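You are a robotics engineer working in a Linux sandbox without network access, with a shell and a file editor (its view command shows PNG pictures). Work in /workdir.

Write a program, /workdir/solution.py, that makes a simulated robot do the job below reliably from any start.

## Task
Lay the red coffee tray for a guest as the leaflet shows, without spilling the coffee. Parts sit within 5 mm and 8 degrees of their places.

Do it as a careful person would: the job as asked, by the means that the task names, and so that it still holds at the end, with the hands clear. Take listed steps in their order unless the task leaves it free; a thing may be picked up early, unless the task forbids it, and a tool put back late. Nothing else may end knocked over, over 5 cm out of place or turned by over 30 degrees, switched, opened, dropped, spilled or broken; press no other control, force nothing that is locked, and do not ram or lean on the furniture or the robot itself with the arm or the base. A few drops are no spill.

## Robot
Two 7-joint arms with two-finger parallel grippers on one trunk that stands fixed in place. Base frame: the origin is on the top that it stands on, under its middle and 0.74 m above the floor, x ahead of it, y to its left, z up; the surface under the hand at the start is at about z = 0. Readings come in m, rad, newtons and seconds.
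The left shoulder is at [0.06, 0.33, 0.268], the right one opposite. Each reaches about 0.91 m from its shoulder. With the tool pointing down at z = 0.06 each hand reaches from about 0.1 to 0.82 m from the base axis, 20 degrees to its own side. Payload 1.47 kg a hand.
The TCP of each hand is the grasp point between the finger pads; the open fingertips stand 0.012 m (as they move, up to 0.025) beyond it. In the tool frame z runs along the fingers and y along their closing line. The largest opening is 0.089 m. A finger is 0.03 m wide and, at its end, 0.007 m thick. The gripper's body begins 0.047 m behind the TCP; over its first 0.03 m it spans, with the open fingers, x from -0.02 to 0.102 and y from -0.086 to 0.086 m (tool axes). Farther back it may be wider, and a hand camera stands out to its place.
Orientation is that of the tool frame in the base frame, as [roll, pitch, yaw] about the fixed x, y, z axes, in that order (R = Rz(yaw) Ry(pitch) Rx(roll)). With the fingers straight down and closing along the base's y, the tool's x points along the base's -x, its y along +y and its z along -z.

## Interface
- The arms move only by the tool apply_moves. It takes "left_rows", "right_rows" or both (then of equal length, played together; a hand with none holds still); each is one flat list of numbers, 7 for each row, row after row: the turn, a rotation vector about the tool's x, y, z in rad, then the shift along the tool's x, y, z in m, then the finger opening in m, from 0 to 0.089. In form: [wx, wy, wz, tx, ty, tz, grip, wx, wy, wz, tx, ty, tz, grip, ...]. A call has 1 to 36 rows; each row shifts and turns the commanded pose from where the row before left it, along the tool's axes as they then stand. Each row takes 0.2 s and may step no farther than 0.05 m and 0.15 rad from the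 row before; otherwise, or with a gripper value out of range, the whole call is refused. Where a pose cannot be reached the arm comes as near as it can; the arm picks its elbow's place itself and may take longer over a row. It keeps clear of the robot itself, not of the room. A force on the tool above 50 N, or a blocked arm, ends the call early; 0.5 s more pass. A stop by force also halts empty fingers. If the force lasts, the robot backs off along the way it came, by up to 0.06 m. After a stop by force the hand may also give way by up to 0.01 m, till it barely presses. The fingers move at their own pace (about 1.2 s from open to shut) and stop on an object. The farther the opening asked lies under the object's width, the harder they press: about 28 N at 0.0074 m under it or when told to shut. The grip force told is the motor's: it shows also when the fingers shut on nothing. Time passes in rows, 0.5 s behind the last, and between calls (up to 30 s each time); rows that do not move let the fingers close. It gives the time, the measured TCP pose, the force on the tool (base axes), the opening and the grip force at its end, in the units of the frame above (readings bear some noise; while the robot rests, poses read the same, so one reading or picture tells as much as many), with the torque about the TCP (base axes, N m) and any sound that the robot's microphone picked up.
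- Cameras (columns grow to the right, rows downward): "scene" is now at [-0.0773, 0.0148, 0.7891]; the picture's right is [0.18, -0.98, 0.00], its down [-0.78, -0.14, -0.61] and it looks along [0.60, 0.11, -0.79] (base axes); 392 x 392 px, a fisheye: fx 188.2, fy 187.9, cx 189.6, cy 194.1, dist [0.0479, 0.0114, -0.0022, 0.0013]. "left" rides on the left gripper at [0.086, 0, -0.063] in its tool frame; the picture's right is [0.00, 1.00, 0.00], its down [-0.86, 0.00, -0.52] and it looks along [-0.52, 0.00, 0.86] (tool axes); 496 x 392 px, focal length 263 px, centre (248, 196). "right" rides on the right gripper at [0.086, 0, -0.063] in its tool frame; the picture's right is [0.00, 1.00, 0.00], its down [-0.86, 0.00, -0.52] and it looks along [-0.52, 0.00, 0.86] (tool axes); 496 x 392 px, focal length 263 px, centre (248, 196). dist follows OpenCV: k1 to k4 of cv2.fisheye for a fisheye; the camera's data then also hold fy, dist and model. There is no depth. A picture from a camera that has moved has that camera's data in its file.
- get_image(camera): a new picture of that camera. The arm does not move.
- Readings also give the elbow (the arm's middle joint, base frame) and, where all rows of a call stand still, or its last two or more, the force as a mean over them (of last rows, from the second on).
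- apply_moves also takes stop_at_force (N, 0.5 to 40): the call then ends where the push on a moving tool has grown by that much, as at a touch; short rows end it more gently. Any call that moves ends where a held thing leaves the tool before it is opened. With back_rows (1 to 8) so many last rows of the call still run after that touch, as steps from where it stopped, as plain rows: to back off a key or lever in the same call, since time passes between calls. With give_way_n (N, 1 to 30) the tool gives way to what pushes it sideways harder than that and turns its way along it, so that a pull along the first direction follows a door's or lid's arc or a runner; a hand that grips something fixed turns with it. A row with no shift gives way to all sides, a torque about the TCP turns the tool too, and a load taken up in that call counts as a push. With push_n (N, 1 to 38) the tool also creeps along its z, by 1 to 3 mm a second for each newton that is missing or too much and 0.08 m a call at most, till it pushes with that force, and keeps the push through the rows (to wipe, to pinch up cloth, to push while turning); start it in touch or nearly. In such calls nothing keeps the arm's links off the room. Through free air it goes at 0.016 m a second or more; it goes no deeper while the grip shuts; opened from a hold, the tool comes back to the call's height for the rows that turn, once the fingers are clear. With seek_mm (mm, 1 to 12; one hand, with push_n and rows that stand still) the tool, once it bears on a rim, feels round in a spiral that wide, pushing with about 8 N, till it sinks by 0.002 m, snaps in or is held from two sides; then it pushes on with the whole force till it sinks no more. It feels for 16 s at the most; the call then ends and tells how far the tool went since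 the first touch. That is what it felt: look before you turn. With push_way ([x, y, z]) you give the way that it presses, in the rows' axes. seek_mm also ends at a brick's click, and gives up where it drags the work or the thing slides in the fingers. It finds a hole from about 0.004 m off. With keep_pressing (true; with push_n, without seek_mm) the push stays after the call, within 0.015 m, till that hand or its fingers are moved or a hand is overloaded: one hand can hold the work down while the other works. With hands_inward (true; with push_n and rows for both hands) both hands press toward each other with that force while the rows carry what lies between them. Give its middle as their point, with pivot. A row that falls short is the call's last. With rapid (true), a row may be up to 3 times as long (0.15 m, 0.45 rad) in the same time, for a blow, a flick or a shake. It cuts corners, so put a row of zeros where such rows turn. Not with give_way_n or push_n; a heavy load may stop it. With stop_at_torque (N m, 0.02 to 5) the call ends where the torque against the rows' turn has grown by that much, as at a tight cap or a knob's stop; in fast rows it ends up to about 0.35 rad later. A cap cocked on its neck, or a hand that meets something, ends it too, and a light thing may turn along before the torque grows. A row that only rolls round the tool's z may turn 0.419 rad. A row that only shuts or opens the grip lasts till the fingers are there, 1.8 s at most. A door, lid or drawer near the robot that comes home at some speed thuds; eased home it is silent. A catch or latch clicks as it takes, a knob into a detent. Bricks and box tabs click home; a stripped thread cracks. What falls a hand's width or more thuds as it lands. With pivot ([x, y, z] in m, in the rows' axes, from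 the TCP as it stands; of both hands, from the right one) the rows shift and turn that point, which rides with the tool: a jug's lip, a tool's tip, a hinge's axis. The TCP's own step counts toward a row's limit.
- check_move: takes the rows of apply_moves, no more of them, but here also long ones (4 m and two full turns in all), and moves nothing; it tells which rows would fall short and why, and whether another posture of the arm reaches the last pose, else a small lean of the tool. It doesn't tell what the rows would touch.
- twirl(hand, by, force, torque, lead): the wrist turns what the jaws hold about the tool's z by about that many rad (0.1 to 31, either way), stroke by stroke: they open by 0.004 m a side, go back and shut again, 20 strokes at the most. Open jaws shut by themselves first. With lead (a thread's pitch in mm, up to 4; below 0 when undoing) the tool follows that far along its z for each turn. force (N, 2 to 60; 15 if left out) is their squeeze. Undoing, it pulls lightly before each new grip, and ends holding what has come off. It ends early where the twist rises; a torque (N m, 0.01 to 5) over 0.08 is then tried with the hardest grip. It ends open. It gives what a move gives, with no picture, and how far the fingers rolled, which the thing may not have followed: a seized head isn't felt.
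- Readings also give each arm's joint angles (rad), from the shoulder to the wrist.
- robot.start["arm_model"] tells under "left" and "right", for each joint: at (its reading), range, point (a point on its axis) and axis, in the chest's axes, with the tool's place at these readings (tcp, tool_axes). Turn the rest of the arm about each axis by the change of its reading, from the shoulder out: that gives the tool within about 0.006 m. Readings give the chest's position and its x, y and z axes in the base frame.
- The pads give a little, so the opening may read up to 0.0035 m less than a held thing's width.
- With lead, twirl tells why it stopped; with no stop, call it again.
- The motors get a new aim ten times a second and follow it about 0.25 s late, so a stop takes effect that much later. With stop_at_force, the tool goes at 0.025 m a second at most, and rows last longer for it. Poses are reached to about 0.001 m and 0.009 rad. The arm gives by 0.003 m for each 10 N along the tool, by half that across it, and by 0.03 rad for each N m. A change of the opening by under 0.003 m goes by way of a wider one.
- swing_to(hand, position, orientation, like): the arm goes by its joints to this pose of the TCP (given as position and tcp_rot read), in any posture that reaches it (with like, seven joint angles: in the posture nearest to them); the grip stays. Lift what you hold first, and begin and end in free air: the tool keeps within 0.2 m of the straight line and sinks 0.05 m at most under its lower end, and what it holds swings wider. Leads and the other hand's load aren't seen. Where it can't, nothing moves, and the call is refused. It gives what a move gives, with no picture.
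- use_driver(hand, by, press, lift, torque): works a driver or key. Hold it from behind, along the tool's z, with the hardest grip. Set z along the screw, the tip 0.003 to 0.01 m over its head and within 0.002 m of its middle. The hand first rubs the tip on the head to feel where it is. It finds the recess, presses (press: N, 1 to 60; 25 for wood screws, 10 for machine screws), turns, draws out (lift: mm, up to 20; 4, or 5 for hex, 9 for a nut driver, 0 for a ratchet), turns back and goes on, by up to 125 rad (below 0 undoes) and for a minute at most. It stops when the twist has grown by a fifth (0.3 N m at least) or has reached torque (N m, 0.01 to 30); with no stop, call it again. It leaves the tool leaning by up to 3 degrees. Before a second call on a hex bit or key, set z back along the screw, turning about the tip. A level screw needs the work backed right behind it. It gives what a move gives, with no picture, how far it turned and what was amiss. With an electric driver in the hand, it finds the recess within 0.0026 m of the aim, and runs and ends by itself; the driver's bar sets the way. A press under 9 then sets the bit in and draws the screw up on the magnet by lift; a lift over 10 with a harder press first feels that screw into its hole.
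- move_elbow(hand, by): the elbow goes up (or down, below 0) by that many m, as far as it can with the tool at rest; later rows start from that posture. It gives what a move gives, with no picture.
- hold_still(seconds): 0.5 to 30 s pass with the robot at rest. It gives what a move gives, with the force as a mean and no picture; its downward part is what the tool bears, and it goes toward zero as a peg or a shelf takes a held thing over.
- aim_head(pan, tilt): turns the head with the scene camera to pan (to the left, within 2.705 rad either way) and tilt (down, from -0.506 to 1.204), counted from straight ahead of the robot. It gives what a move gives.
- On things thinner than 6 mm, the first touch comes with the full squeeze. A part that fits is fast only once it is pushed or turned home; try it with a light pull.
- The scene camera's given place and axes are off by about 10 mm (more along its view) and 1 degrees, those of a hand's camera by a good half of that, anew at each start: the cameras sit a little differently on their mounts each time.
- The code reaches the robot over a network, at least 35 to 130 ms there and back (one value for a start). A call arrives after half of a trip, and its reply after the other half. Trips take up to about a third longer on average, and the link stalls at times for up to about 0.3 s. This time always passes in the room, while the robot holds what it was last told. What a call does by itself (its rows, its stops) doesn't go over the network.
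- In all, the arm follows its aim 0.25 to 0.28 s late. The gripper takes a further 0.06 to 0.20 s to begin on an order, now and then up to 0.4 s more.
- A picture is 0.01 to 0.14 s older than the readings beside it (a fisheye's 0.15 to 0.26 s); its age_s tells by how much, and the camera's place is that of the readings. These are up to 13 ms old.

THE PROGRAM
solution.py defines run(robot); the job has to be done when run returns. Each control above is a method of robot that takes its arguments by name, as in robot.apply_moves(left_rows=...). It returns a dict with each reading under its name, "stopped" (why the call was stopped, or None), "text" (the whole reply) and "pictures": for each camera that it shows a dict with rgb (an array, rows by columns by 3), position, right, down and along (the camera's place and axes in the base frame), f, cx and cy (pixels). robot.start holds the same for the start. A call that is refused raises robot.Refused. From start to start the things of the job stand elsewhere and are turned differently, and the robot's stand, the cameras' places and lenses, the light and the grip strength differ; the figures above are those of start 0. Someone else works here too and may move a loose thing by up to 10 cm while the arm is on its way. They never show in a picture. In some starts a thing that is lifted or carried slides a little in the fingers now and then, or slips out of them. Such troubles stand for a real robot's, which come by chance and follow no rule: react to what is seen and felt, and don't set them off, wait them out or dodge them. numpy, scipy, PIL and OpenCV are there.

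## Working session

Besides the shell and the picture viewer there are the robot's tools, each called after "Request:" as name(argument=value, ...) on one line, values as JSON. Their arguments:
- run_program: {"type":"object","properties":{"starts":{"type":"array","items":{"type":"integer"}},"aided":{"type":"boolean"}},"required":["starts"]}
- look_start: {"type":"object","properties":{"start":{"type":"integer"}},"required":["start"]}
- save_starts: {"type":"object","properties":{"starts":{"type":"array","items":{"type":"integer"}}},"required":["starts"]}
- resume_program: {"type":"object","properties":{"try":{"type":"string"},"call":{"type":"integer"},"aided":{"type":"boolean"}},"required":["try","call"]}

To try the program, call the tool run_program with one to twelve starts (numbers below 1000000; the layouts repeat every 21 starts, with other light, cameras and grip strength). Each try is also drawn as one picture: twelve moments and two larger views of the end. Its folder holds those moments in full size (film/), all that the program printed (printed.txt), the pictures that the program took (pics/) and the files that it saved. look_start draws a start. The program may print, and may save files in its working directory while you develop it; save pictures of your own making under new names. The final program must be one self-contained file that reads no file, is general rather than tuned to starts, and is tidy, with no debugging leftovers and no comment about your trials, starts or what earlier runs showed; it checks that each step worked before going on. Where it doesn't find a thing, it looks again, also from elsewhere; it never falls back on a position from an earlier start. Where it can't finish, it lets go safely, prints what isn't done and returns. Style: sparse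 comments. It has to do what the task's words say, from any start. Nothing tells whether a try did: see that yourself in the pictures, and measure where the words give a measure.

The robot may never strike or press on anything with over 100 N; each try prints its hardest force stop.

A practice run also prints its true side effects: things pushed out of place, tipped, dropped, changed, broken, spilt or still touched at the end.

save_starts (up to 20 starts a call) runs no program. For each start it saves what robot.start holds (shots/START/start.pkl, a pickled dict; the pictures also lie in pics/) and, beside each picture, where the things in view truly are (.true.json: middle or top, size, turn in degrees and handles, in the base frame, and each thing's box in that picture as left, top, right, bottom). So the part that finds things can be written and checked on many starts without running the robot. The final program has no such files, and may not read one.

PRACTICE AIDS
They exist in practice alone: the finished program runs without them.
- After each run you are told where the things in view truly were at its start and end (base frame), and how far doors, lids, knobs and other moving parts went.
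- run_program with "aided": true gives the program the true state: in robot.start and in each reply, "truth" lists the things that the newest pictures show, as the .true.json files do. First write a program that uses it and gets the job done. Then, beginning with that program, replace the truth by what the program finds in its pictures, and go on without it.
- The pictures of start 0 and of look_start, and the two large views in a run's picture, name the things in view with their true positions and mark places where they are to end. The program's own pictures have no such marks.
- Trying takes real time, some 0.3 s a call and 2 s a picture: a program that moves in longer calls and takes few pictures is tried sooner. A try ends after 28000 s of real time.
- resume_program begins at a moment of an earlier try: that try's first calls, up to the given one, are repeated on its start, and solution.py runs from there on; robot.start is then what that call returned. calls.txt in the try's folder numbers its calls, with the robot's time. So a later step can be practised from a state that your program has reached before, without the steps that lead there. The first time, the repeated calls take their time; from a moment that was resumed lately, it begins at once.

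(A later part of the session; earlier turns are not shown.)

Request:
run_program(starts=[20,105,127,149,171,193], aided=false)

```text
start 20: the program ran to its end; ended at 376 s after 261 calls; force stops 0; side effects: none; picture: runs/033_start20/film.png
truly, at the start (base frame, m): coffee tray middle [0.502, -0.032, 0.013], turned 123.0 degrees; guest saucer middle [0.541, -0.324, 0.015], turned 177.0 degrees; guest cup middle [0.394, -0.362, 0.04], turned 24.0 degrees; little milk pot middle [0.57, 0.233, 0.024], turned -83.0 degrees; little sugar pot middle [0.582, 0.149, 0.017], turned -13.0 degrees; birch stirrer middle [0.484, 0.315, 0.02], turned 86.0 degrees; china tray middle [0.483, -0.312, 0.006], turned 96.0 degrees; coffee service leaflet middle [0.19, 0.009, 0.133], turned 92.0 degrees; sugar tray middle [0.429, 0.318, 0.013], turned 86.0 degrees
truly, at the end (base frame, m): coffee tray middle [0.502, -0.032, 0.013], turned 123.0 degrees; guest saucer middle [0.502, -0.065, 0.015], turned -152.0 degrees; guest cup middle [0.504, -0.054, 0.044], turned 82.0 degrees; little milk pot middle [0.418, -0.006, 0.029], turned 124.0 degrees; little sugar pot middle [0.476, 0.032, 0.022], turned -49.0 degrees; birch stirrer middle [0.557, 0.003, 0.02], turned 122.0 degrees; china tray middle [0.483, -0.312, 0.006], turned 96.0 degrees; sugar tray middle [0.429, 0.318, 0.013], turned 86.0 degrees
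The tray is laid.

start 105: the program ran to its end; ended at 367 s after 254 calls; force stops 0; side effects: none; picture: runs/033_start105/film.png
truly, at the start (base frame, m): coffee tray middle [0.461, 0.087, 0.013], turned 91.0 degrees; guest saucer middle [0.528, -0.272, 0.015], turned 80.0 degrees; guest cup middle [0.374, -0.306, 0.04], turned 16.0 degrees; little milk pot middle [0.346, 0.286, 0.029], turned 0.0 degrees; little sugar pot middle [0.559, 0.262, 0.017], turned -3.0 degrees; birch stirrer middle [0.464, 0.351, 0.02], turned 89.0 degrees; china tray middle [0.467, -0.261, 0.006], turned 80.0 degrees; sugar tray middle [0.409, 0.352, 0.013], turned 89.0 degrees; coffee service leaflet middle [0.19, 0.011, 0.133], turned 93.0 degrees
truly, at the end (base frame, m): coffee tray middle [0.461, 0.087, 0.013], turned 91.0 degrees; guest saucer middle [0.443, 0.06, 0.015], turned 131.0 degrees; guest cup middle [0.452, 0.068, 0.044], turned 52.0 degrees; little milk pot middle [0.405, 0.154, 0.029], turned 91.0 degrees; little sugar pot middle [0.472, 0.154, 0.022], turned -32.0 degrees; birch stirrer middle [0.528, 0.089, 0.02], turned 91.0 degrees; sugar tray middle [0.409, 0.352, 0.013], turned 89.0 degrees; china tray middle [0.467, -0.262, 0.006], turned 80.0 degrees
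The tray is laid.

start 127: the program ran to its end; ended at 361 s after 258 calls; force stops 0; side effects: none; picture: runs/033_start127/film.png
truly, at the start (base frame, m): coffee tray middle [0.451, -0.088, 0.013], turned 55.0 degrees; guest saucer middle [0.542, -0.314, 0.016], turned 95.0 degrees; guest cup middle [0.403, -0.399, 0.039], turned -73.0 degrees; little milk pot middle [0.335, 0.316, 0.024], turned 91.0 degrees; little sugar pot middle [0.496, 0.092, 0.017], turned 160.0 degrees; birch stirrer middle [0.576, 0.235, 0.02], turned 81.0 degrees; china tray middle [0.454, -0.365, 0.006], turned 95.0 degrees; coffee service leaflet middle [0.178, 0.045, 0.133], turned 90.0 degrees; sugar tray middle [0.522, 0.243, 0.013], turned 81.0 degrees
truly, at the end (base frame, m): coffee tray middle [0.451, -0.088, 0.013], turned 55.0 degrees; guest saucer middle [0.421, -0.102, 0.015], turned 151.0 degrees; guest cup middle [0.433, -0.097, 0.045], turned 15.0 degrees; little milk pot middle [0.444, 0.0, 0.029], turned 54.0 degrees; little sugar pot middle [0.5, -0.039, 0.022], turned 156.0 degrees; birch stirrer middle [0.505, -0.126, 0.02], turned 55.0 degrees; china tray middle [0.454, -0.365, 0.006], turned 95.0 degrees; sugar tray middle [0.522, 0.243, 0.013], turned 81.0 degrees; mooncake middle [0.398, 0.778, 0.017], turned -90.0 degrees
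The tray is laid.

start 149: the program ran to its end; ended at 446 s after 320 calls; force stops 0; side effects: none; picture: runs/033_start149/film.png
truly, at the start (base frame, m): coffee tray middle [0.532, 0.069, 0.013], turned -84.0 degrees; guest saucer middle [0.51, -0.155, 0.015], turned 95.0 degrees; guest cup middle [0.399, -0.241, 0.039], turned 111.0 degrees; little milk pot middle [0.393, 0.378, 0.029], turned -88.0 degrees; little sugar pot middle [0.29, 0.113, 0.017], turned 177.0 degrees; birch stirrer middle [0.513, 0.362, 0.02], turned 110.0 degrees; china tray middle [0.474, -0.221, 0.006], turned 111.0 degrees; sugar tray middle [0.461, 0.344, 0.013], turned 110.0 degrees; coffee service leaflet middle [0.157, 0.007, 0.133], turned 90.0 degrees
truly, at the end (base frame, m): coffee tray middle [0.532, 0.069, 0.013], turned -84.0 degrees; guest saucer middle [0.547, 0.101, 0.015], turned 141.0 degrees; guest cup middle [0.542, 0.088, 0.044], turned -122.0 degrees; little milk pot middle [0.595, 0.007, 0.029], turned -84.0 degrees; little sugar pot middle [0.526, 0.0, 0.022], turned 135.0 degrees; birch stirrer middle [0.466, 0.061, 0.02], turned -84.0 degrees; sugar tray middle [0.461, 0.344, 0.013], turned 110.0 degrees; china tray middle [0.474, -0.221, 0.006], turned 111.0 degrees
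Another try at the milk: the milk seems to have moved
The tray is laid.

start 171: the program ran to its end; ended at 360 s after 253 calls; force stops 0; side effects: none; picture: runs/033_start171/film.png
truly, at the start (base frame, m): coffee tray middle [0.497, -0.072, 0.013], turned 92.0 degrees; guest saucer middle [0.532, -0.379, 0.016], turned -167.0 degrees; guest cup middle [0.357, -0.394, 0.039], turned -44.0 degrees; little milk pot middle [0.52, 0.296, 0.029], turned -95.0 degrees; little sugar pot middle [0.333, 0.14, 0.017], turned 75.0 degrees; birch stirrer middle [0.575, 0.255, 0.02], turned 82.0 degrees; china tray middle [0.445, -0.327, 0.006], turned 91.0 degrees; coffee service leaflet middle [0.169, -0.033, 0.133], turned 91.0 degrees; sugar tray middle [0.521, 0.263, 0.013], turned 82.0 degrees
truly, at the end (base frame, m): coffee tray middle [0.497, -0.072, 0.013], turned 92.0 degrees; guest saucer middle [0.48, -0.101, 0.015], turned 175.0 degrees; guest cup middle [0.488, -0.091, 0.044], turned 52.0 degrees; little milk pot middle [0.438, -0.006, 0.029], turned 93.0 degrees; little sugar pot middle [0.506, -0.003, 0.022], turned 47.0 degrees; birch stirrer middle [0.563, -0.07, 0.02], turned 92.0 degrees; china tray middle [0.444, -0.327, 0.006], turned 91.0 degrees; sugar tray middle [0.521, 0.263, 0.013], turned 82.0 degrees; mooncake middle [0.398, 0.778, 0.017], turned -90.0 degrees
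The tray is laid.

start 193: the program ran to its end; ended at 417 s after 290 calls; force stops 0; side effects: none; picture: runs/033_start193/film.png
truly, at the start (base frame, m): coffee tray middle [0.454, 0.001, 0.013], turned -57.0 degrees; guest saucer middle [0.542, -0.267, 0.015], turned 101.0 degrees; guest cup middle [0.392, -0.286, 0.039], turned 34.0 degrees; little milk pot middle [0.413, 0.441, 0.029], turned -41.0 degrees; little sugar pot middle [0.365, 0.342, 0.022], turned -99.0 degrees; birch stirrer middle [0.488, 0.396, 0.02], turned 120.0 degrees; china tray middle [0.482, -0.279, 0.006], turned 101.0 degrees; sugar tray middle [0.44, 0.369, 0.013], turned 120.0 degrees; coffee service leaflet middle [0.173, 0.043, 0.133], turned 86.0 degrees
truly, at the end (base frame, m): coffee tray middle [0.454, 0.001, 0.013], turned -57.0 degrees; guest saucer middle [0.454, 0.034, 0.015], turned 124.0 degrees; guest cup middle [0.453, 0.023, 0.044], turned -97.0 degrees; little milk pot middle [0.538, -0.024, 0.029], turned -57.0 degrees; little sugar pot middle [0.481, -0.062, 0.022], turned -97.0 degrees; birch stirrer middle [0.398, -0.035, 0.02], turned -57.0 degrees; sugar tray middle [0.44, 0.369, 0.013], turned 120.0 degrees; china tray middle [0.482, -0.279, 0.006], turned 101.0 degrees
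Another try at the milk: stopped in row 13 (left hand): the held thing left the tool; the commanded pose is now the measured one
The tray is laid.
```

```bash
cd /workdir; ls runs/033_start20; cat runs/033_start20/printed.txt | head; cat > dev/chk.py <<'EOF'
import re,sys,numpy as np
P={"guest saucer":(-0.028,0.018,None,0),"guest cup":(-0.028,0.018,-40,360),"little milk pot":(0.068,0.056,0,360),"little sugar pot":(0.068,-0.012,None,0),"birch stirrer":(0,-0.066,0,180)}
for ln in sys.stdin:
    if not ln.strip(): continue
    tag,rest=ln.split("|",1)
    T={m[0].strip():(np.array(eval(m[1])),float(m[2])) for m in re.findall(r"([a-z ]+) middle (\[[^\]]*\]), turned (-?[\d.]+)",rest)}
    p,a=T["coffee tray"];c,s=np.cos(np.radians(a)),np.sin(np.radians(a));o=[]
    for k,(x,y,t,per) in P.items():
        q,b=T[k];q=q.copy()
        if k=="guest cup": q[:2]-=0.0125*np.array([np.cos(np.radians(b)),np.sin(np.radians(b))])
        d=q-p;e=np.hypot(c*d[0]+s*d[1]-x,-s*d[0]+c*d[1]-y)*1e3
        o.append(f"{k.split()[1]} {e:.1f}mm"+(f"/{(b-a-t+per/2)%per-per/2:+.0f}d" if per else "")+f" z{q[2]*1e3:.0f}")
    print(tag,"; ".join(o))
EOF
python3 dev/chk.py <<'EOF'
20|coffee tray middle [0.502, -0.032, 0.013], turned 123.0 degrees; guest saucer middle [0.502, -0.065, 0.015], turned -152.0 degrees; guest cup middle [0.504, -0.054, 0.044], turned 82.0 degrees; little milk pot middle [0.418, -0.006, 0.029], turned 124.0 degrees; little sugar pot middle [0.476, 0.032, 0.022], turned -49.0 degrees; birch stirrer middle [0.557, 0.003, 0.02], turned 122.0 degrees
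105|coffee tray middle [0.461, 0.087, 0.013], turned 91.0 degrees; guest saucer middle [0.443, 0.06, 0.015], turned 131.0 degrees; guest cup middle [0.452, 0.068, 0.044], turned 52.0 degrees; little milk pot middle [0.405, 0.154, 0.029], turned 91.0 degrees; little sugar pot middle [0.472, 0.154, 0.022], turned -32.0 degrees; birch stirrer middle [0.528, 0.089, 0.02], turned 91.0 degrees
127|coffee tray middle [0.451, -0.088, 0.013], turned 55.0 degrees; guest saucer middle [0.421, -0.102, 0.015], turned 151.0 degrees; guest cup middle [0.433, -0.097, 0.045], turned 15.0 degrees; little milk pot middle [0.444, 0.0, 0.029], turned 54.0 degrees; little sugar pot middle [0.5, -0.039, 0.022], turned 156.0 degrees; birch stirrer middle [0.505, -0.126, 0.02], turned 55.0 degrees
149|coffee tray middle [0.532, 0.069, 0.013], turned -84.0 degrees; guest saucer middle [0.547, 0.101, 0.015], turned 141.0 degrees; guest cup middle [0.542, 0.088, 0.044], turned -122.0 degrees; little milk pot middle [0.595, 0.007, 0.029], turned -84.0 degrees; little sugar pot middle [0.526, 0.0, 0.022], turned 135.0 degrees; birch stirrer middle [0.466, 0.061, 0.02], turned -84.0 degrees
171|coffee tray middle [0.497, -0.072, 0.013], turned 92.0 degrees; guest saucer middle [0.48, -0.101, 0.015], turned 175.0 degrees; guest cup middle [0.488, -0.091, 0.044], turned 52.0 degrees; little milk pot middle [0.438, -0.006, 0.029], turned 93.0 degrees; little sugar pot middle [0.506, -0.003, 0.022], turned 47.0 degrees; birch stirrer middle [0.563, -0.07, 0.02], turned 92.0 degrees
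193|coffee tray middle [0.454, 0.001, 0.013], turned -57.0 degrees; guest saucer middle [0.454, 0.034, 0.015], turned 124.0 degrees; guest cup middle [0.453, 0.023, 0.044], turned -97.0 degrees; little milk pot middle [0.538, -0.024, 0.029], turned -57.0 degrees; little sugar pot middle [0.481, -0.062, 0.022], turned -97.0 degrees; birch stirrer middle [0.398, -0.035, 0.02], turned -57.0 degrees
EOF
```

```text
calls.txt
film
film.png
pics
printed.txt
solution.py
The tray is laid.
20 saucer 0.3mm z15; cup 1.1mm/-1d z44; milk 0.5mm/+1d z29; sugar 1.1mm z22; stirrer 1.0mm/-1d z20
105 saucer 1.4mm z15; cup 1.0mm/+1d z44; milk 1.2mm/+0d z29; sugar 1.2mm z22; stirrer 1.3mm/+0d z20
127 saucer 1.6mm z15; cup 0.8mm/+0d z45; milk 0.2mm/-1d z29; sugar 0.2mm z22; stirrer 0.2mm/+0d z20
149 saucer 2.3mm z15; cup 1.7mm/+2d z44; milk 0.3mm/+0d z29; sugar 1.2mm z22; stirrer 1.2mm/+0d z20
171 saucer 0.4mm z15; cup 0.4mm/+0d z44; milk 0.7mm/+1d z29; sugar 0.9mm z22; stirrer 0.3mm/+0d z20
193 saucer 0.3mm z15; cup 1.3mm/+0d z44; milk 1.5mm/+0d z29; sugar 0.6mm z22; stirrer 0.6mm/+0d z20
```

View /workdir/runs/033_start20/film.png

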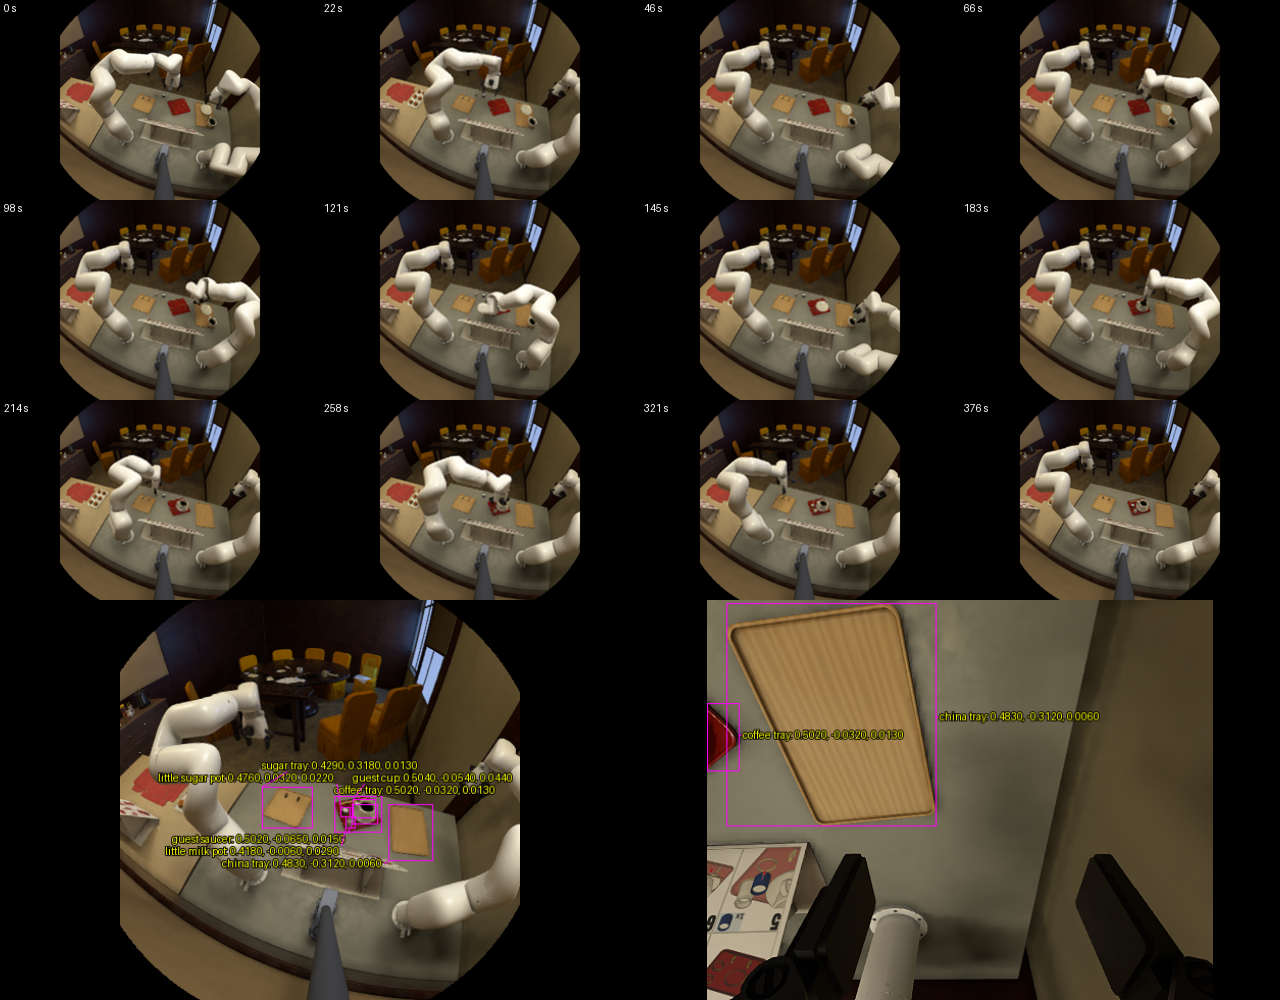

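Request:
run_program(starts=[215,237,259,281,303,325], aided=false)

```text
start 215: the program ran to its end; ended at 361 s after 258 calls; force stops 0; side effects: none; picture: runs/034_start215/film.png
truly, at the start (base frame, m): coffee tray middle [0.534, 0.0, 0.013], turned 1.0 degrees; guest saucer middle [0.536, -0.291, 0.015], turned -167.0 degrees; guest cup middle [0.398, -0.221, 0.039], turned -91.0 degrees; little milk pot middle [0.307, 0.219, 0.024], turned -51.0 degrees; little sugar pot middle [0.59, 0.364, 0.017], turned -76.0 degrees; birch stirrer middle [0.562, 0.224, 0.02], turned 90.0 degrees; coffee service leaflet middle [0.188, -0.035, 0.133], turned 92.0 degrees; sugar tray middle [0.507, 0.224, 0.013], turned 90.0 degrees; china tray middle [0.468, -0.249, 0.006], turned 93.0 degrees
truly, at the end (base frame, m): coffee tray middle [0.534, 0.0, 0.013], turned 1.0 degrees; guest saucer middle [0.506, 0.017, 0.015], turned -125.0 degrees; guest cup middle [0.516, 0.009, 0.044], turned -39.0 degrees; little milk pot middle [0.6, 0.058, 0.029], turned 1.0 degrees; little sugar pot middle [0.602, -0.01, 0.022], turned -135.0 degrees; birch stirrer middle [0.536, -0.066, 0.02], turned 1.0 degrees; china tray middle [0.467, -0.249, 0.006], turned 93.0 degrees; sugar tray middle [0.507, 0.224, 0.013], turned 90.0 degrees
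The tray is laid.

start 237: the program ran to its end; ended at 358 s after 250 calls; force stops 0; side effects: none; picture: runs/034_start237/film.png
truly, at the start (base frame, m): coffee tray middle [0.462, 0.139, 0.013], turned -92.0 degrees; guest saucer middle [0.548, -0.232, 0.015], turned -48.0 degrees; guest cup middle [0.401, -0.286, 0.039], turned 94.0 degrees; little milk pot middle [0.616, 0.236, 0.024], turned 93.0 degrees; little sugar pot middle [0.602, 0.112, 0.017], turned 16.0 degrees; birch stirrer middle [0.498, 0.366, 0.02], turned 83.0 degrees; sugar tray middle [0.444, 0.372, 0.013], turned 83.0 degrees; coffee service leaflet middle [0.172, 0.051, 0.133], turned 87.0 degrees; china tray middle [0.48, -0.287, 0.006], turned 94.0 degrees
truly, at the end (base frame, m): coffee tray middle [0.462, 0.139, 0.013], turned -92.0 degrees; guest saucer middle [0.48, 0.168, 0.015], turned 9.0 degrees; guest cup middle [0.473, 0.158, 0.044], turned -132.0 degrees; little milk pot middle [0.515, 0.068, 0.029], turned -93.0 degrees; little sugar pot middle [0.447, 0.072, 0.022], turned 4.0 degrees; birch stirrer middle [0.396, 0.14, 0.02], turned -92.0 degrees; sugar tray middle [0.444, 0.372, 0.013], turned 83.0 degrees; china tray middle [0.48, -0.287, 0.006], turned 94.0 degrees
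The tray is laid.

start 259: the program ran to its end; ended at 420 s after 287 calls; force stops 0; side effects: none; picture: runs/034_start259/film.png
truly, at the start (base frame, m): coffee tray middle [0.518, 0.105, 0.013], turned -89.0 degrees; guest saucer middle [0.565, -0.106, 0.016], turned -106.0 degrees; guest cup middle [0.38, -0.197, 0.04], turned 79.0 degrees; little milk pot middle [0.437, 0.358, 0.029], turned 88.0 degrees; little sugar pot middle [0.584, 0.298, 0.017], turned -180.0 degrees; birch stirrer middle [0.47, 0.369, 0.02], turned 94.0 degrees; coffee service leaflet middle [0.187, 0.03, 0.133], turned 93.0 degrees; china tray middle [0.476, -0.151, 0.006], turned 85.0 degrees; sugar tray middle [0.415, 0.365, 0.013], turned 94.0 degrees
truly, at the end (base frame, m): coffee tray middle [0.518, 0.106, 0.013], turned -89.0 degrees; guest saucer middle [0.537, 0.135, 0.015], turned -75.0 degrees; guest cup middle [0.528, 0.125, 0.044], turned -129.0 degrees; little milk pot middle [0.575, 0.039, 0.029], turned -88.0 degrees; little sugar pot middle [0.507, 0.037, 0.022], turned 131.0 degrees; birch stirrer middle [0.452, 0.105, 0.02], turned -89.0 degrees; sugar tray middle [0.415, 0.365, 0.013], turned 94.0 degrees; china tray middle [0.476, -0.151, 0.006], turned 85.0 degrees
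The tray is laid.

start 281: the program ran to its end; ended at 434 s after 290 calls; force stops 0; side effects: none; picture: runs/034_start281/film.png
truly, at the start (base frame, m): coffee tray middle [0.491, 0.002, 0.013], turned -86.0 degrees; guest saucer middle [0.525, -0.311, 0.015], turned -15.0 degrees; guest cup middle [0.392, -0.211, 0.039], turned 108.0 degrees; little milk pot middle [0.303, 0.282, 0.024], turned 175.0 degrees; little sugar pot middle [0.6, 0.146, 0.017], turned 101.0 degrees; birch stirrer middle [0.509, 0.275, 0.02], turned 90.0 degrees; sugar tray middle [0.454, 0.275, 0.013], turned 90.0 degrees; china tray middle [0.468, -0.267, 0.006], turned 72.0 degrees; coffee service leaflet middle [0.179, -0.03, 0.133], turned 88.0 degrees
truly, at the end (base frame, m): coffee tray middle [0.491, 0.002, 0.013], turned -86.0 degrees; guest saucer middle [0.508, 0.033, 0.015], turned 39.0 degrees; guest cup middle [0.5, 0.02, 0.044], turned -126.0 degrees; little milk pot middle [0.552, -0.061, 0.029], turned -86.0 degrees; little sugar pot middle [0.485, -0.066, 0.022], turned 55.0 degrees; birch stirrer middle [0.425, -0.004, 0.02], turned -85.0 degrees; sugar tray middle [0.454, 0.275, 0.013], turned 90.0 degrees; china tray middle [0.468, -0.267, 0.006], turned 72.0 degrees
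The tray is laid.

start 303: the program ran to its end; ended at 346 s after 261 calls; force stops 0; side effects: none; picture: runs/034_start303/film.png
truly, at the start (base frame, m): coffee tray middle [0.474, -0.09, 0.013], turned 94.0 degrees; guest saucer middle [0.514, -0.413, 0.016], turned -32.0 degrees; guest cup middle [0.331, -0.376, 0.039], turned -161.0 degrees; little milk pot middle [0.604, 0.058, 0.024], turned 120.0 degrees; little sugar pot middle [0.591, 0.202, 0.017], turned -130.0 degrees; china tray middle [0.449, -0.358, 0.006], turned 87.0 degrees; mooncake middle [0.398, 0.778, 0.017], turned -90.0 degrees; mooncake middle [0.398, 0.862, 0.017], turned -21.0 degrees; coffee service leaflet middle [0.191, 0.02, 0.133], turned 86.0 degrees; cake platter middle [0.314, 0.82, 0.006], turned 90.0 degrees
truly, at the end (base frame, m): coffee tray middle [0.474, -0.09, 0.013], turned 94.0 degrees; guest saucer middle [0.459, -0.119, 0.015], turned 2.0 degrees; guest cup middle [0.465, -0.109, 0.044], turned 54.0 degrees; little milk pot middle [0.413, -0.025, 0.029], turned 94.0 degrees; little sugar pot middle [0.481, -0.022, 0.022], turned -176.0 degrees; birch stirrer middle [0.54, -0.085, 0.02], turned 94.0 degrees; china tray middle [0.449, -0.359, 0.006], turned 87.0 degrees; sugar tray middle [0.429, 0.202, 0.013], turned 96.0 degrees; mooncake middle [0.398, 0.778, 0.017], turned -90.0 degrees
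The tray is laid.

start 325: the program ran to its end; ended at 393 s after 256 calls; force stops 0; side effects: none; picture: runs/034_start325/film.png
truly, at the start (base frame, m): coffee tray middle [0.45, -0.134, 0.013], turned 3.0 degrees; guest saucer middle [0.536, -0.377, 0.015], turned 113.0 degrees; guest cup middle [0.358, -0.367, 0.039], turned 67.0 degrees; little milk pot middle [0.591, 0.082, 0.024], turned 164.0 degrees; little sugar pot middle [0.371, 0.196, 0.022], turned 119.0 degrees; birch stirrer middle [0.497, 0.16, 0.02], turned 84.0 degrees; china tray middle [0.453, -0.403, 0.006], turned 89.0 degrees; coffee service leaflet middle [0.202, -0.039, 0.133], turned 88.0 degrees; sugar tray middle [0.442, 0.165, 0.013], turned 84.0 degrees
truly, at the end (base frame, m): coffee tray middle [0.45, -0.134, 0.013], turned 3.0 degrees; guest saucer middle [0.422, -0.12, 0.015], turned 166.0 degrees; guest cup middle [0.432, -0.127, 0.045], turned -36.0 degrees; little milk pot middle [0.513, -0.075, 0.029], turned 4.0 degrees; little sugar pot middle [0.519, -0.143, 0.022], turned 83.0 degrees; birch stirrer middle [0.453, -0.2, 0.02], turned 4.0 degrees; china tray middle [0.453, -0.403, 0.006], turned 89.0 degrees; mooncake middle [0.398, 0.728, 0.017], turned -90.0 degrees; sugar tray middle [0.442, 0.165, 0.013], turned 84.0 degrees; mooncake middle [0.314, 0.728, 0.017], turned -67.0 degrees
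The tray is laid.
```

```bash
cd /workdir; python3 dev/chk.py <<'EOF'
215|coffee tray middle [0.534, 0.0, 0.013], turned 1.0 degrees; guest saucer middle [0.506, 0.017, 0.015], turned -125.0 degrees; guest cup middle [0.516, 0.009, 0.044], turned -39.0 degrees; little milk pot middle [0.6, 0.058, 0.029], turned 1.0 degrees; little sugar pot middle [0.602, -0.01, 0.022], turned -135.0 degrees; birch stirrer middle [0.536, -0.066, 0.02], turned 1.0 degrees
237|coffee tray middle [0.462, 0.139, 0.013], turned -92.0 degrees; guest saucer middle [0.48, 0.168, 0.015], turned 9.0 degrees; guest cup middle [0.473, 0.158, 0.044], turned -132.0 degrees; little milk pot middle [0.515, 0.068, 0.029], turned -93.0 degrees; little sugar pot middle [0.447, 0.072, 0.022], turned 4.0 degrees; birch stirrer middle [0.396, 0.14, 0.02], turned -92.0 degrees
259|coffee tray middle [0.518, 0.106, 0.013], turned -89.0 degrees; guest saucer middle [0.537, 0.135, 0.015], turned -75.0 degrees; guest cup middle [0.528, 0.125, 0.044], turned -129.0 degrees; little milk pot middle [0.575, 0.039, 0.029], turned -88.0 degrees; little sugar pot middle [0.507, 0.037, 0.022], turned 131.0 degrees; birch stirrer middle [0.452, 0.105, 0.02], turned -89.0 degrees
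281|coffee tray middle [0.491, 0.002, 0.013], turned -86.0 degrees; guest saucer middle [0.508, 0.033, 0.015], turned 39.0 degrees; guest cup middle [0.5, 0.02, 0.044], turned -126.0 degrees; little milk pot middle [0.552, -0.061, 0.029], turned -86.0 degrees; little sugar pot middle [0.485, -0.066, 0.022], turned 55.0 degrees; birch stirrer middle [0.425, -0.004, 0.02], turned -85.0 degrees
303|coffee tray middle [0.474, -0.09, 0.013], turned 94.0 degrees; guest saucer middle [0.459, -0.119, 0.015], turned 2.0 degrees; guest cup middle [0.465, -0.109, 0.044], turned 54.0 degrees; little milk pot middle [0.413, -0.025, 0.029], turned 94.0 degrees; little sugar pot middle [0.481, -0.022, 0.022], turned -176.0 degrees; birch stirrer middle [0.54, -0.085, 0.02], turned 94.0 degrees
325|coffee tray middle [0.45, -0.134, 0.013], turned 3.0 degrees; guest saucer middle [0.422, -0.12, 0.015], turned 166.0 degrees; guest cup middle [0.432, -0.127, 0.045], turned -36.0 degrees; little milk pot middle [0.513, -0.075, 0.029], turned 4.0 degrees; little sugar pot middle [0.519, -0.143, 0.022], turned 83.0 degrees; birch stirrer middle [0.453, -0.2, 0.02], turned 4.0 degrees
EOF
cat runs/033_start193/calls.txt | awk '{print substr($0,1,150)}' | grep -n -i -E "stop|left the" | head; ls runs/033_start193/pics | wc -l
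```

```text
215 saucer 0.6mm z15; cup 0.9mm/+0d z44; milk 1.3mm/+0d z29; sugar 0.8mm z22; stirrer 0.8mm/+0d z20
237 saucer 1.9mm z15; cup 1.0mm/+0d z44; milk 1.2mm/-1d z29; sugar 0.8mm z22; stirrer 1.3mm/+0d z20
259 saucer 1.6mm z15; cup 0.5mm/+0d z44; milk 0.2mm/+1d z29; sugar 0.8mm z22; stirrer 0.2mm/+0d z20
281 saucer 2.1mm z15; cup 1.1mm/+0d z44; milk 1.0mm/+0d z29; sugar 1.4mm z22; stirrer 1.4mm/+1d z20
303 saucer 1.0mm z15; cup 0.4mm/+0d z44; milk 1.1mm/+0d z29; sugar 0.7mm z22; stirrer 0.4mm/+0d z20
325 saucer 2.7mm z15; cup 2.3mm/+1d z45; milk 2.0mm/+1d z29; sugar 0.7mm z22; stirrer 0.5mm/+1d z20
134
```

Request:
run_program(starts=[347,369,391,413,435,457], aided=false)

```text
start 347: the program ran to its end; ended at 364 s after 259 calls; force stops 0; side effects: none; picture: runs/035_start347/film.png
truly, at the start (base frame, m): coffee tray middle [0.525, -0.036, 0.013], turned 89.0 degrees; guest saucer middle [0.557, -0.322, 0.015], turned 136.0 degrees; guest cup middle [0.378, -0.309, 0.039], turned 91.0 degrees; little milk pot middle [0.608, 0.218, 0.024], turned -27.0 degrees; little sugar pot middle [0.545, 0.168, 0.017], turned -160.0 degrees; birch stirrer middle [0.505, 0.35, 0.02], turned 81.0 degrees; china tray middle [0.484, -0.282, 0.006], turned 81.0 degrees; coffee service leaflet middle [0.177, -0.006, 0.133], turned 85.0 degrees; sugar tray middle [0.451, 0.358, 0.013], turned 81.0 degrees
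truly, at the end (base frame, m): coffee tray middle [0.525, -0.036, 0.013], turned 89.0 degrees; guest saucer middle [0.506, -0.064, 0.015], turned 164.0 degrees; guest cup middle [0.514, -0.055, 0.044], turned 46.0 degrees; little milk pot middle [0.47, 0.033, 0.029], turned 89.0 degrees; little sugar pot middle [0.539, 0.032, 0.022], turned 169.0 degrees; birch stirrer middle [0.591, -0.038, 0.02], turned 89.0 degrees; sugar tray middle [0.451, 0.358, 0.013], turned 81.0 degrees; china tray middle [0.484, -0.282, 0.006], turned 81.0 degrees
The tray is laid.

start 369: the program ran to its end; ended at 339 s after 253 calls; force stops 0; side effects: none; picture: runs/035_start369/film.png
truly, at the start (base frame, m): coffee tray middle [0.445, -0.016, 0.013], turned 165.0 degrees; guest saucer middle [0.526, -0.293, 0.015], turned 76.0 degrees; guest cup middle [0.392, -0.251, 0.039], turned 76.0 degrees; little milk pot middle [0.504, 0.418, 0.029], turned -57.0 degrees; little sugar pot middle [0.571, 0.185, 0.017], turned 20.0 degrees; birch stirrer middle [0.541, 0.341, 0.02], turned 67.0 degrees; china tray middle [0.466, -0.278, 0.006], turned 76.0 degrees; coffee service leaflet middle [0.18, 0.063, 0.133], turned 90.0 degrees; sugar tray middle [0.49, 0.362, 0.013], turned 67.0 degrees
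truly, at the end (base frame, m): coffee tray middle [0.445, -0.016, 0.013], turned 165.0 degrees; guest saucer middle [0.467, -0.04, 0.015], turned 109.0 degrees; guest cup middle [0.459, -0.031, 0.044], turned 125.0 degrees; little milk pot middle [0.365, -0.052, 0.029], turned 165.0 degrees; little sugar pot middle [0.381, 0.013, 0.022], turned -14.0 degrees; birch stirrer middle [0.463, 0.047, 0.02], turned -15.0 degrees; sugar tray middle [0.49, 0.362, 0.013], turned 67.0 degrees; china tray middle [0.466, -0.278, 0.006], turned 76.0 degrees
The tray is laid.

start 391: the program ran to its end; ended at 394 s after 285 calls; force stops 0; side effects: none; picture: runs/035_start391/film.png
truly, at the start (base frame, m): coffee tray middle [0.484, -0.061, 0.013], turned -131.0 degrees; guest saucer middle [0.568, -0.361, 0.016], turned -126.0 degrees; guest cup middle [0.387, -0.417, 0.039], turned -96.0 degrees; little milk pot middle [0.441, 0.207, 0.029], turned 161.0 degrees; little sugar pot middle [0.62, 0.181, 0.017], turned 66.0 degrees; birch stirrer middle [0.478, 0.267, 0.02], turned 94.0 degrees; coffee service leaflet middle [0.193, -0.016, 0.133], turned 92.0 degrees; china tray middle [0.469, -0.389, 0.006], turned 76.0 degrees; sugar tray middle [0.423, 0.263, 0.013], turned 94.0 degrees
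truly, at the end (base frame, m): coffee tray middle [0.484, -0.061, 0.013], turned -131.0 degrees; guest saucer middle [0.515, -0.05, 0.015], turned -87.0 degrees; guest cup middle [0.501, -0.053, 0.045], turned -170.0 degrees; little milk pot middle [0.482, -0.15, 0.029], turned -132.0 degrees; little sugar pot middle [0.43, -0.105, 0.022], turned 19.0 degrees; birch stirrer middle [0.434, -0.018, 0.02], turned -130.0 degrees; china tray middle [0.47, -0.388, 0.006], turned 76.0 degrees; sugar tray middle [0.423, 0.263, 0.013], turned 94.0 degrees; mooncake middle [0.398, 0.778, 0.017], turned -90.0 degrees
Another try at the cup: stopped in row 2 (right hand): the held thing left the tool; the commanded pose is now the measured one
The tray is laid.

start 413: the program ran to its end; ended at 378 s after 279 calls; force stops 0; side effects: none; picture: runs/035_start413/film.png
truly, at the start (base frame, m): coffee tray middle [0.407, -0.055, 0.013], turned 179.0 degrees; guest saucer middle [0.565, -0.302, 0.015], turned 49.0 degrees; guest cup middle [0.393, -0.329, 0.039], turned 102.0 degrees; little milk pot middle [0.611, -0.116, 0.024], turned 41.0 degrees; little sugar pot middle [0.556, 0.056, 0.017], turned 110.0 degrees; birch stirrer middle [0.582, 0.205, 0.02], turned 92.0 degrees; sugar tray middle [0.527, 0.203, 0.013], turned 92.0 degrees; china tray middle [0.493, -0.352, 0.006], turned 98.0 degrees; coffee service leaflet middle [0.167, -0.025, 0.133], turned 89.0 degrees
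truly, at the end (base frame, m): coffee tray middle [0.407, -0.055, 0.013], turned 179.0 degrees; guest saucer middle [0.436, -0.076, 0.015], turned -82.0 degrees; guest cup middle [0.427, -0.067, 0.044], turned 137.0 degrees; little milk pot middle [0.338, -0.109, 0.029], turned 179.0 degrees; little sugar pot middle [0.34, -0.041, 0.022], turned 83.0 degrees; birch stirrer middle [0.408, 0.01, 0.02], turned -1.0 degrees; china tray middle [0.493, -0.352, 0.006], turned 98.0 degrees; mooncake middle [0.398, 0.728, 0.017], turned -90.0 degrees; sugar tray middle [0.527, 0.203, 0.013], turned 92.0 degrees; mooncake middle [0.314, 0.728, 0.017], turned -67.0 degrees
Another try at the milk: the milk seems to have moved
The tray is laid.

start 435: the program ran to its end; ended at 347 s after 252 calls; force stops 0; side effects: none; picture: runs/035_start435/film.png
truly, at the start (base frame, m): coffee tray middle [0.482, -0.094, 0.013], turned 156.0 degrees; guest saucer middle [0.544, -0.414, 0.016], turned -88.0 degrees; guest cup middle [0.394, -0.363, 0.039], turned -17.0 degrees; little milk pot middle [0.502, 0.091, 0.024], turned 69.0 degrees; little sugar pot middle [0.595, 0.308, 0.017], turned 110.0 degrees; birch stirrer middle [0.487, 0.286, 0.02], turned 104.0 degrees; china tray middle [0.48, -0.361, 0.006], turned 88.0 degrees; sugar tray middle [0.433, 0.273, 0.013], turned 104.0 degrees; coffee service leaflet middle [0.183, 0.025, 0.133], turned 85.0 degrees
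truly, at the end (base frame, m): coffee tray middle [0.482, -0.094, 0.013], turned 156.0 degrees; guest saucer middle [0.499, -0.121, 0.015], turned -54.0 degrees; guest cup middle [0.494, -0.112, 0.044], turned 117.0 degrees; little milk pot middle [0.397, -0.117, 0.029], turned 155.0 degrees; little sugar pot middle [0.425, -0.055, 0.022], turned 43.0 degrees; birch stirrer middle [0.509, -0.033, 0.02], turned 156.0 degrees; china tray middle [0.48, -0.361, 0.006], turned 88.0 degrees; sugar tray middle [0.433, 0.273, 0.013], turned 104.0 degrees; mooncake middle [0.398, 0.778, 0.017], turned -90.0 degrees
The tray is laid.

start 457: the program ran to its end; ended at 403 s after 293 calls; force stops 0; side effects: none; picture: runs/035_start457/film.png
truly, at the start (base frame, m): coffee tray middle [0.501, -0.107, 0.013], turned 152.0 degrees; guest saucer middle [0.538, -0.381, 0.015], turned 87.0 degrees; guest cup middle [0.381, -0.349, 0.039], turned -79.0 degrees; little milk pot middle [0.324, 0.095, 0.024], turned -36.0 degrees; little sugar pot middle [0.32, 0.219, 0.017], turned -8.0 degrees; birch stirrer middle [0.522, 0.245, 0.02], turned 86.0 degrees; china tray middle [0.476, -0.378, 0.006], turned 87.0 degrees; coffee service leaflet middle [0.173, 0.021, 0.133], turned 94.0 degrees; sugar tray middle [0.467, 0.249, 0.013], turned 86.0 degrees
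truly, at the end (base frame, m): coffee tray middle [0.501, -0.107, 0.013], turned 152.0 degrees; guest saucer middle [0.518, -0.136, 0.015], turned 120.0 degrees; guest cup middle [0.512, -0.125, 0.044], turned 116.0 degrees; little milk pot middle [0.414, -0.124, 0.029], turned 154.0 degrees; little sugar pot middle [0.447, -0.066, 0.022], turned -37.0 degrees; birch stirrer middle [0.532, -0.049, 0.02], turned 152.0 degrees; china tray middle [0.476, -0.378, 0.006], turned 87.0 degrees; sugar tray middle [0.467, 0.249, 0.013], turned 86.0 degrees; mooncake middle [0.398, 0.778, 0.017], turned -90.0 degrees
Another try at the saucer: stopped in row 3 (right hand): the held thing left the tool; the commanded pose is now the measured one
The tray is laid.
```

```bash
cd /workdir; cmp solution.py runs/035_start457/solution.py && echo same; python3 dev/chk.py <<'EOF'
347|coffee tray middle [0.525, -0.036, 0.013], turned 89.0 degrees; guest saucer middle [0.506, -0.064, 0.015], turned 164.0 degrees; guest cup middle [0.514, -0.055, 0.044], turned 46.0 degrees; little milk pot middle [0.47, 0.033, 0.029], turned 89.0 degrees; little sugar pot middle [0.539, 0.032, 0.022], turned 169.0 degrees; birch stirrer middle [0.591, -0.038, 0.02], turned 89.0 degrees
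369|coffee tray middle [0.445, -0.016, 0.013], turned 165.0 degrees; guest saucer middle [0.467, -0.04, 0.015], turned 109.0 degrees; guest cup middle [0.459, -0.031, 0.044], turned 125.0 degrees; little milk pot middle [0.365, -0.052, 0.029], turned 165.0 degrees; little sugar pot middle [0.381, 0.013, 0.022], turned -14.0 degrees; birch stirrer middle [0.463, 0.047, 0.02], turned -15.0 degrees
391|coffee tray middle [0.484, -0.061, 0.013], turned -131.0 degrees; guest saucer middle [0.515, -0.05, 0.015], turned -87.0 degrees; guest cup middle [0.501, -0.053, 0.045], turned -170.0 degrees; little milk pot middle [0.482, -0.15, 0.029], turned -132.0 degrees; little sugar pot middle [0.43, -0.105, 0.022], turned 19.0 degrees; birch stirrer middle [0.434, -0.018, 0.02], turned -130.0 degrees
413|coffee tray middle [0.407, -0.055, 0.013], turned 179.0 degrees; guest saucer middle [0.436, -0.076, 0.015], turned -82.0 degrees; guest cup middle [0.427, -0.067, 0.044], turned 137.0 degrees; little milk pot middle [0.338, -0.109, 0.029], turned 179.0 degrees; little sugar pot middle [0.34, -0.041, 0.022], turned 83.0 degrees; birch stirrer middle [0.408, 0.01, 0.02], turned -1.0 degrees
435|coffee tray middle [0.482, -0.094, 0.013], turned 156.0 degrees; guest saucer middle [0.499, -0.121, 0.015], turned -54.0 degrees; guest cup middle [0.494, -0.112, 0.044], turned 117.0 degrees; little milk pot middle [0.397, -0.117, 0.029], turned 155.0 degrees; little sugar pot middle [0.425, -0.055, 0.022], turned 43.0 degrees; birch stirrer middle [0.509, -0.033, 0.02], turned 156.0 degrees
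457|coffee tray middle [0.501, -0.107, 0.013], turned 152.0 degrees; guest saucer middle [0.518, -0.136, 0.015], turned 120.0 degrees; guest cup middle [0.512, -0.125, 0.044], turned 116.0 degrees; little milk pot middle [0.414, -0.124, 0.029], turned 154.0 degrees; little sugar pot middle [0.447, -0.066, 0.022], turned -37.0 degrees; birch stirrer middle [0.532, -0.049, 0.02], turned 152.0 degrees
EOF
head -5 runs/033_start193/calls.txt | cut -c1-200; ls runs/033_start193/pics | head -6
```

```text
same
347 saucer 0.6mm z15; cup 1.2mm/-3d z44; milk 0.2mm/+0d z29; sugar 0.8mm z22; stirrer 0.8mm/+0d z20
369 saucer 0.7mm z15; cup 1.4mm/+0d z44; milk 0.5mm/+0d z29; sugar 1.4mm z22; stirrer 1.2mm/+0d z20
391 saucer 1.9mm z15; cup 2.8mm/+1d z45; milk 1.0mm/-1d z29; sugar 0.6mm z22; stirrer 0.4mm/+1d z20
413 saucer 2.8mm z15; cup 2.5mm/-2d z44; milk 0.8mm/+0d z29; sugar 1.1mm z22; stirrer 1.0mm/+0d z20
435 saucer 1.5mm z15; cup 1.4mm/+1d z44; milk 0.5mm/-1d z29; sugar 0.4mm z22; stirrer 0.7mm/+0d z20
457 saucer 0.7mm z15; cup 0.3mm/+4d z44; milk 0.8mm/+2d z29; sugar 1.6mm z22; stirrer 0.3mm/+0d z20
1 3.5 s swing_to
2 4.3 s apply_moves
3 6.6 s swing_to
4 7.4 s apply_moves
5 8.6 s hold_still
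000_left.json
000_left.png
000_right.json
000_right.png
000_scene.json
000_scene.png
```

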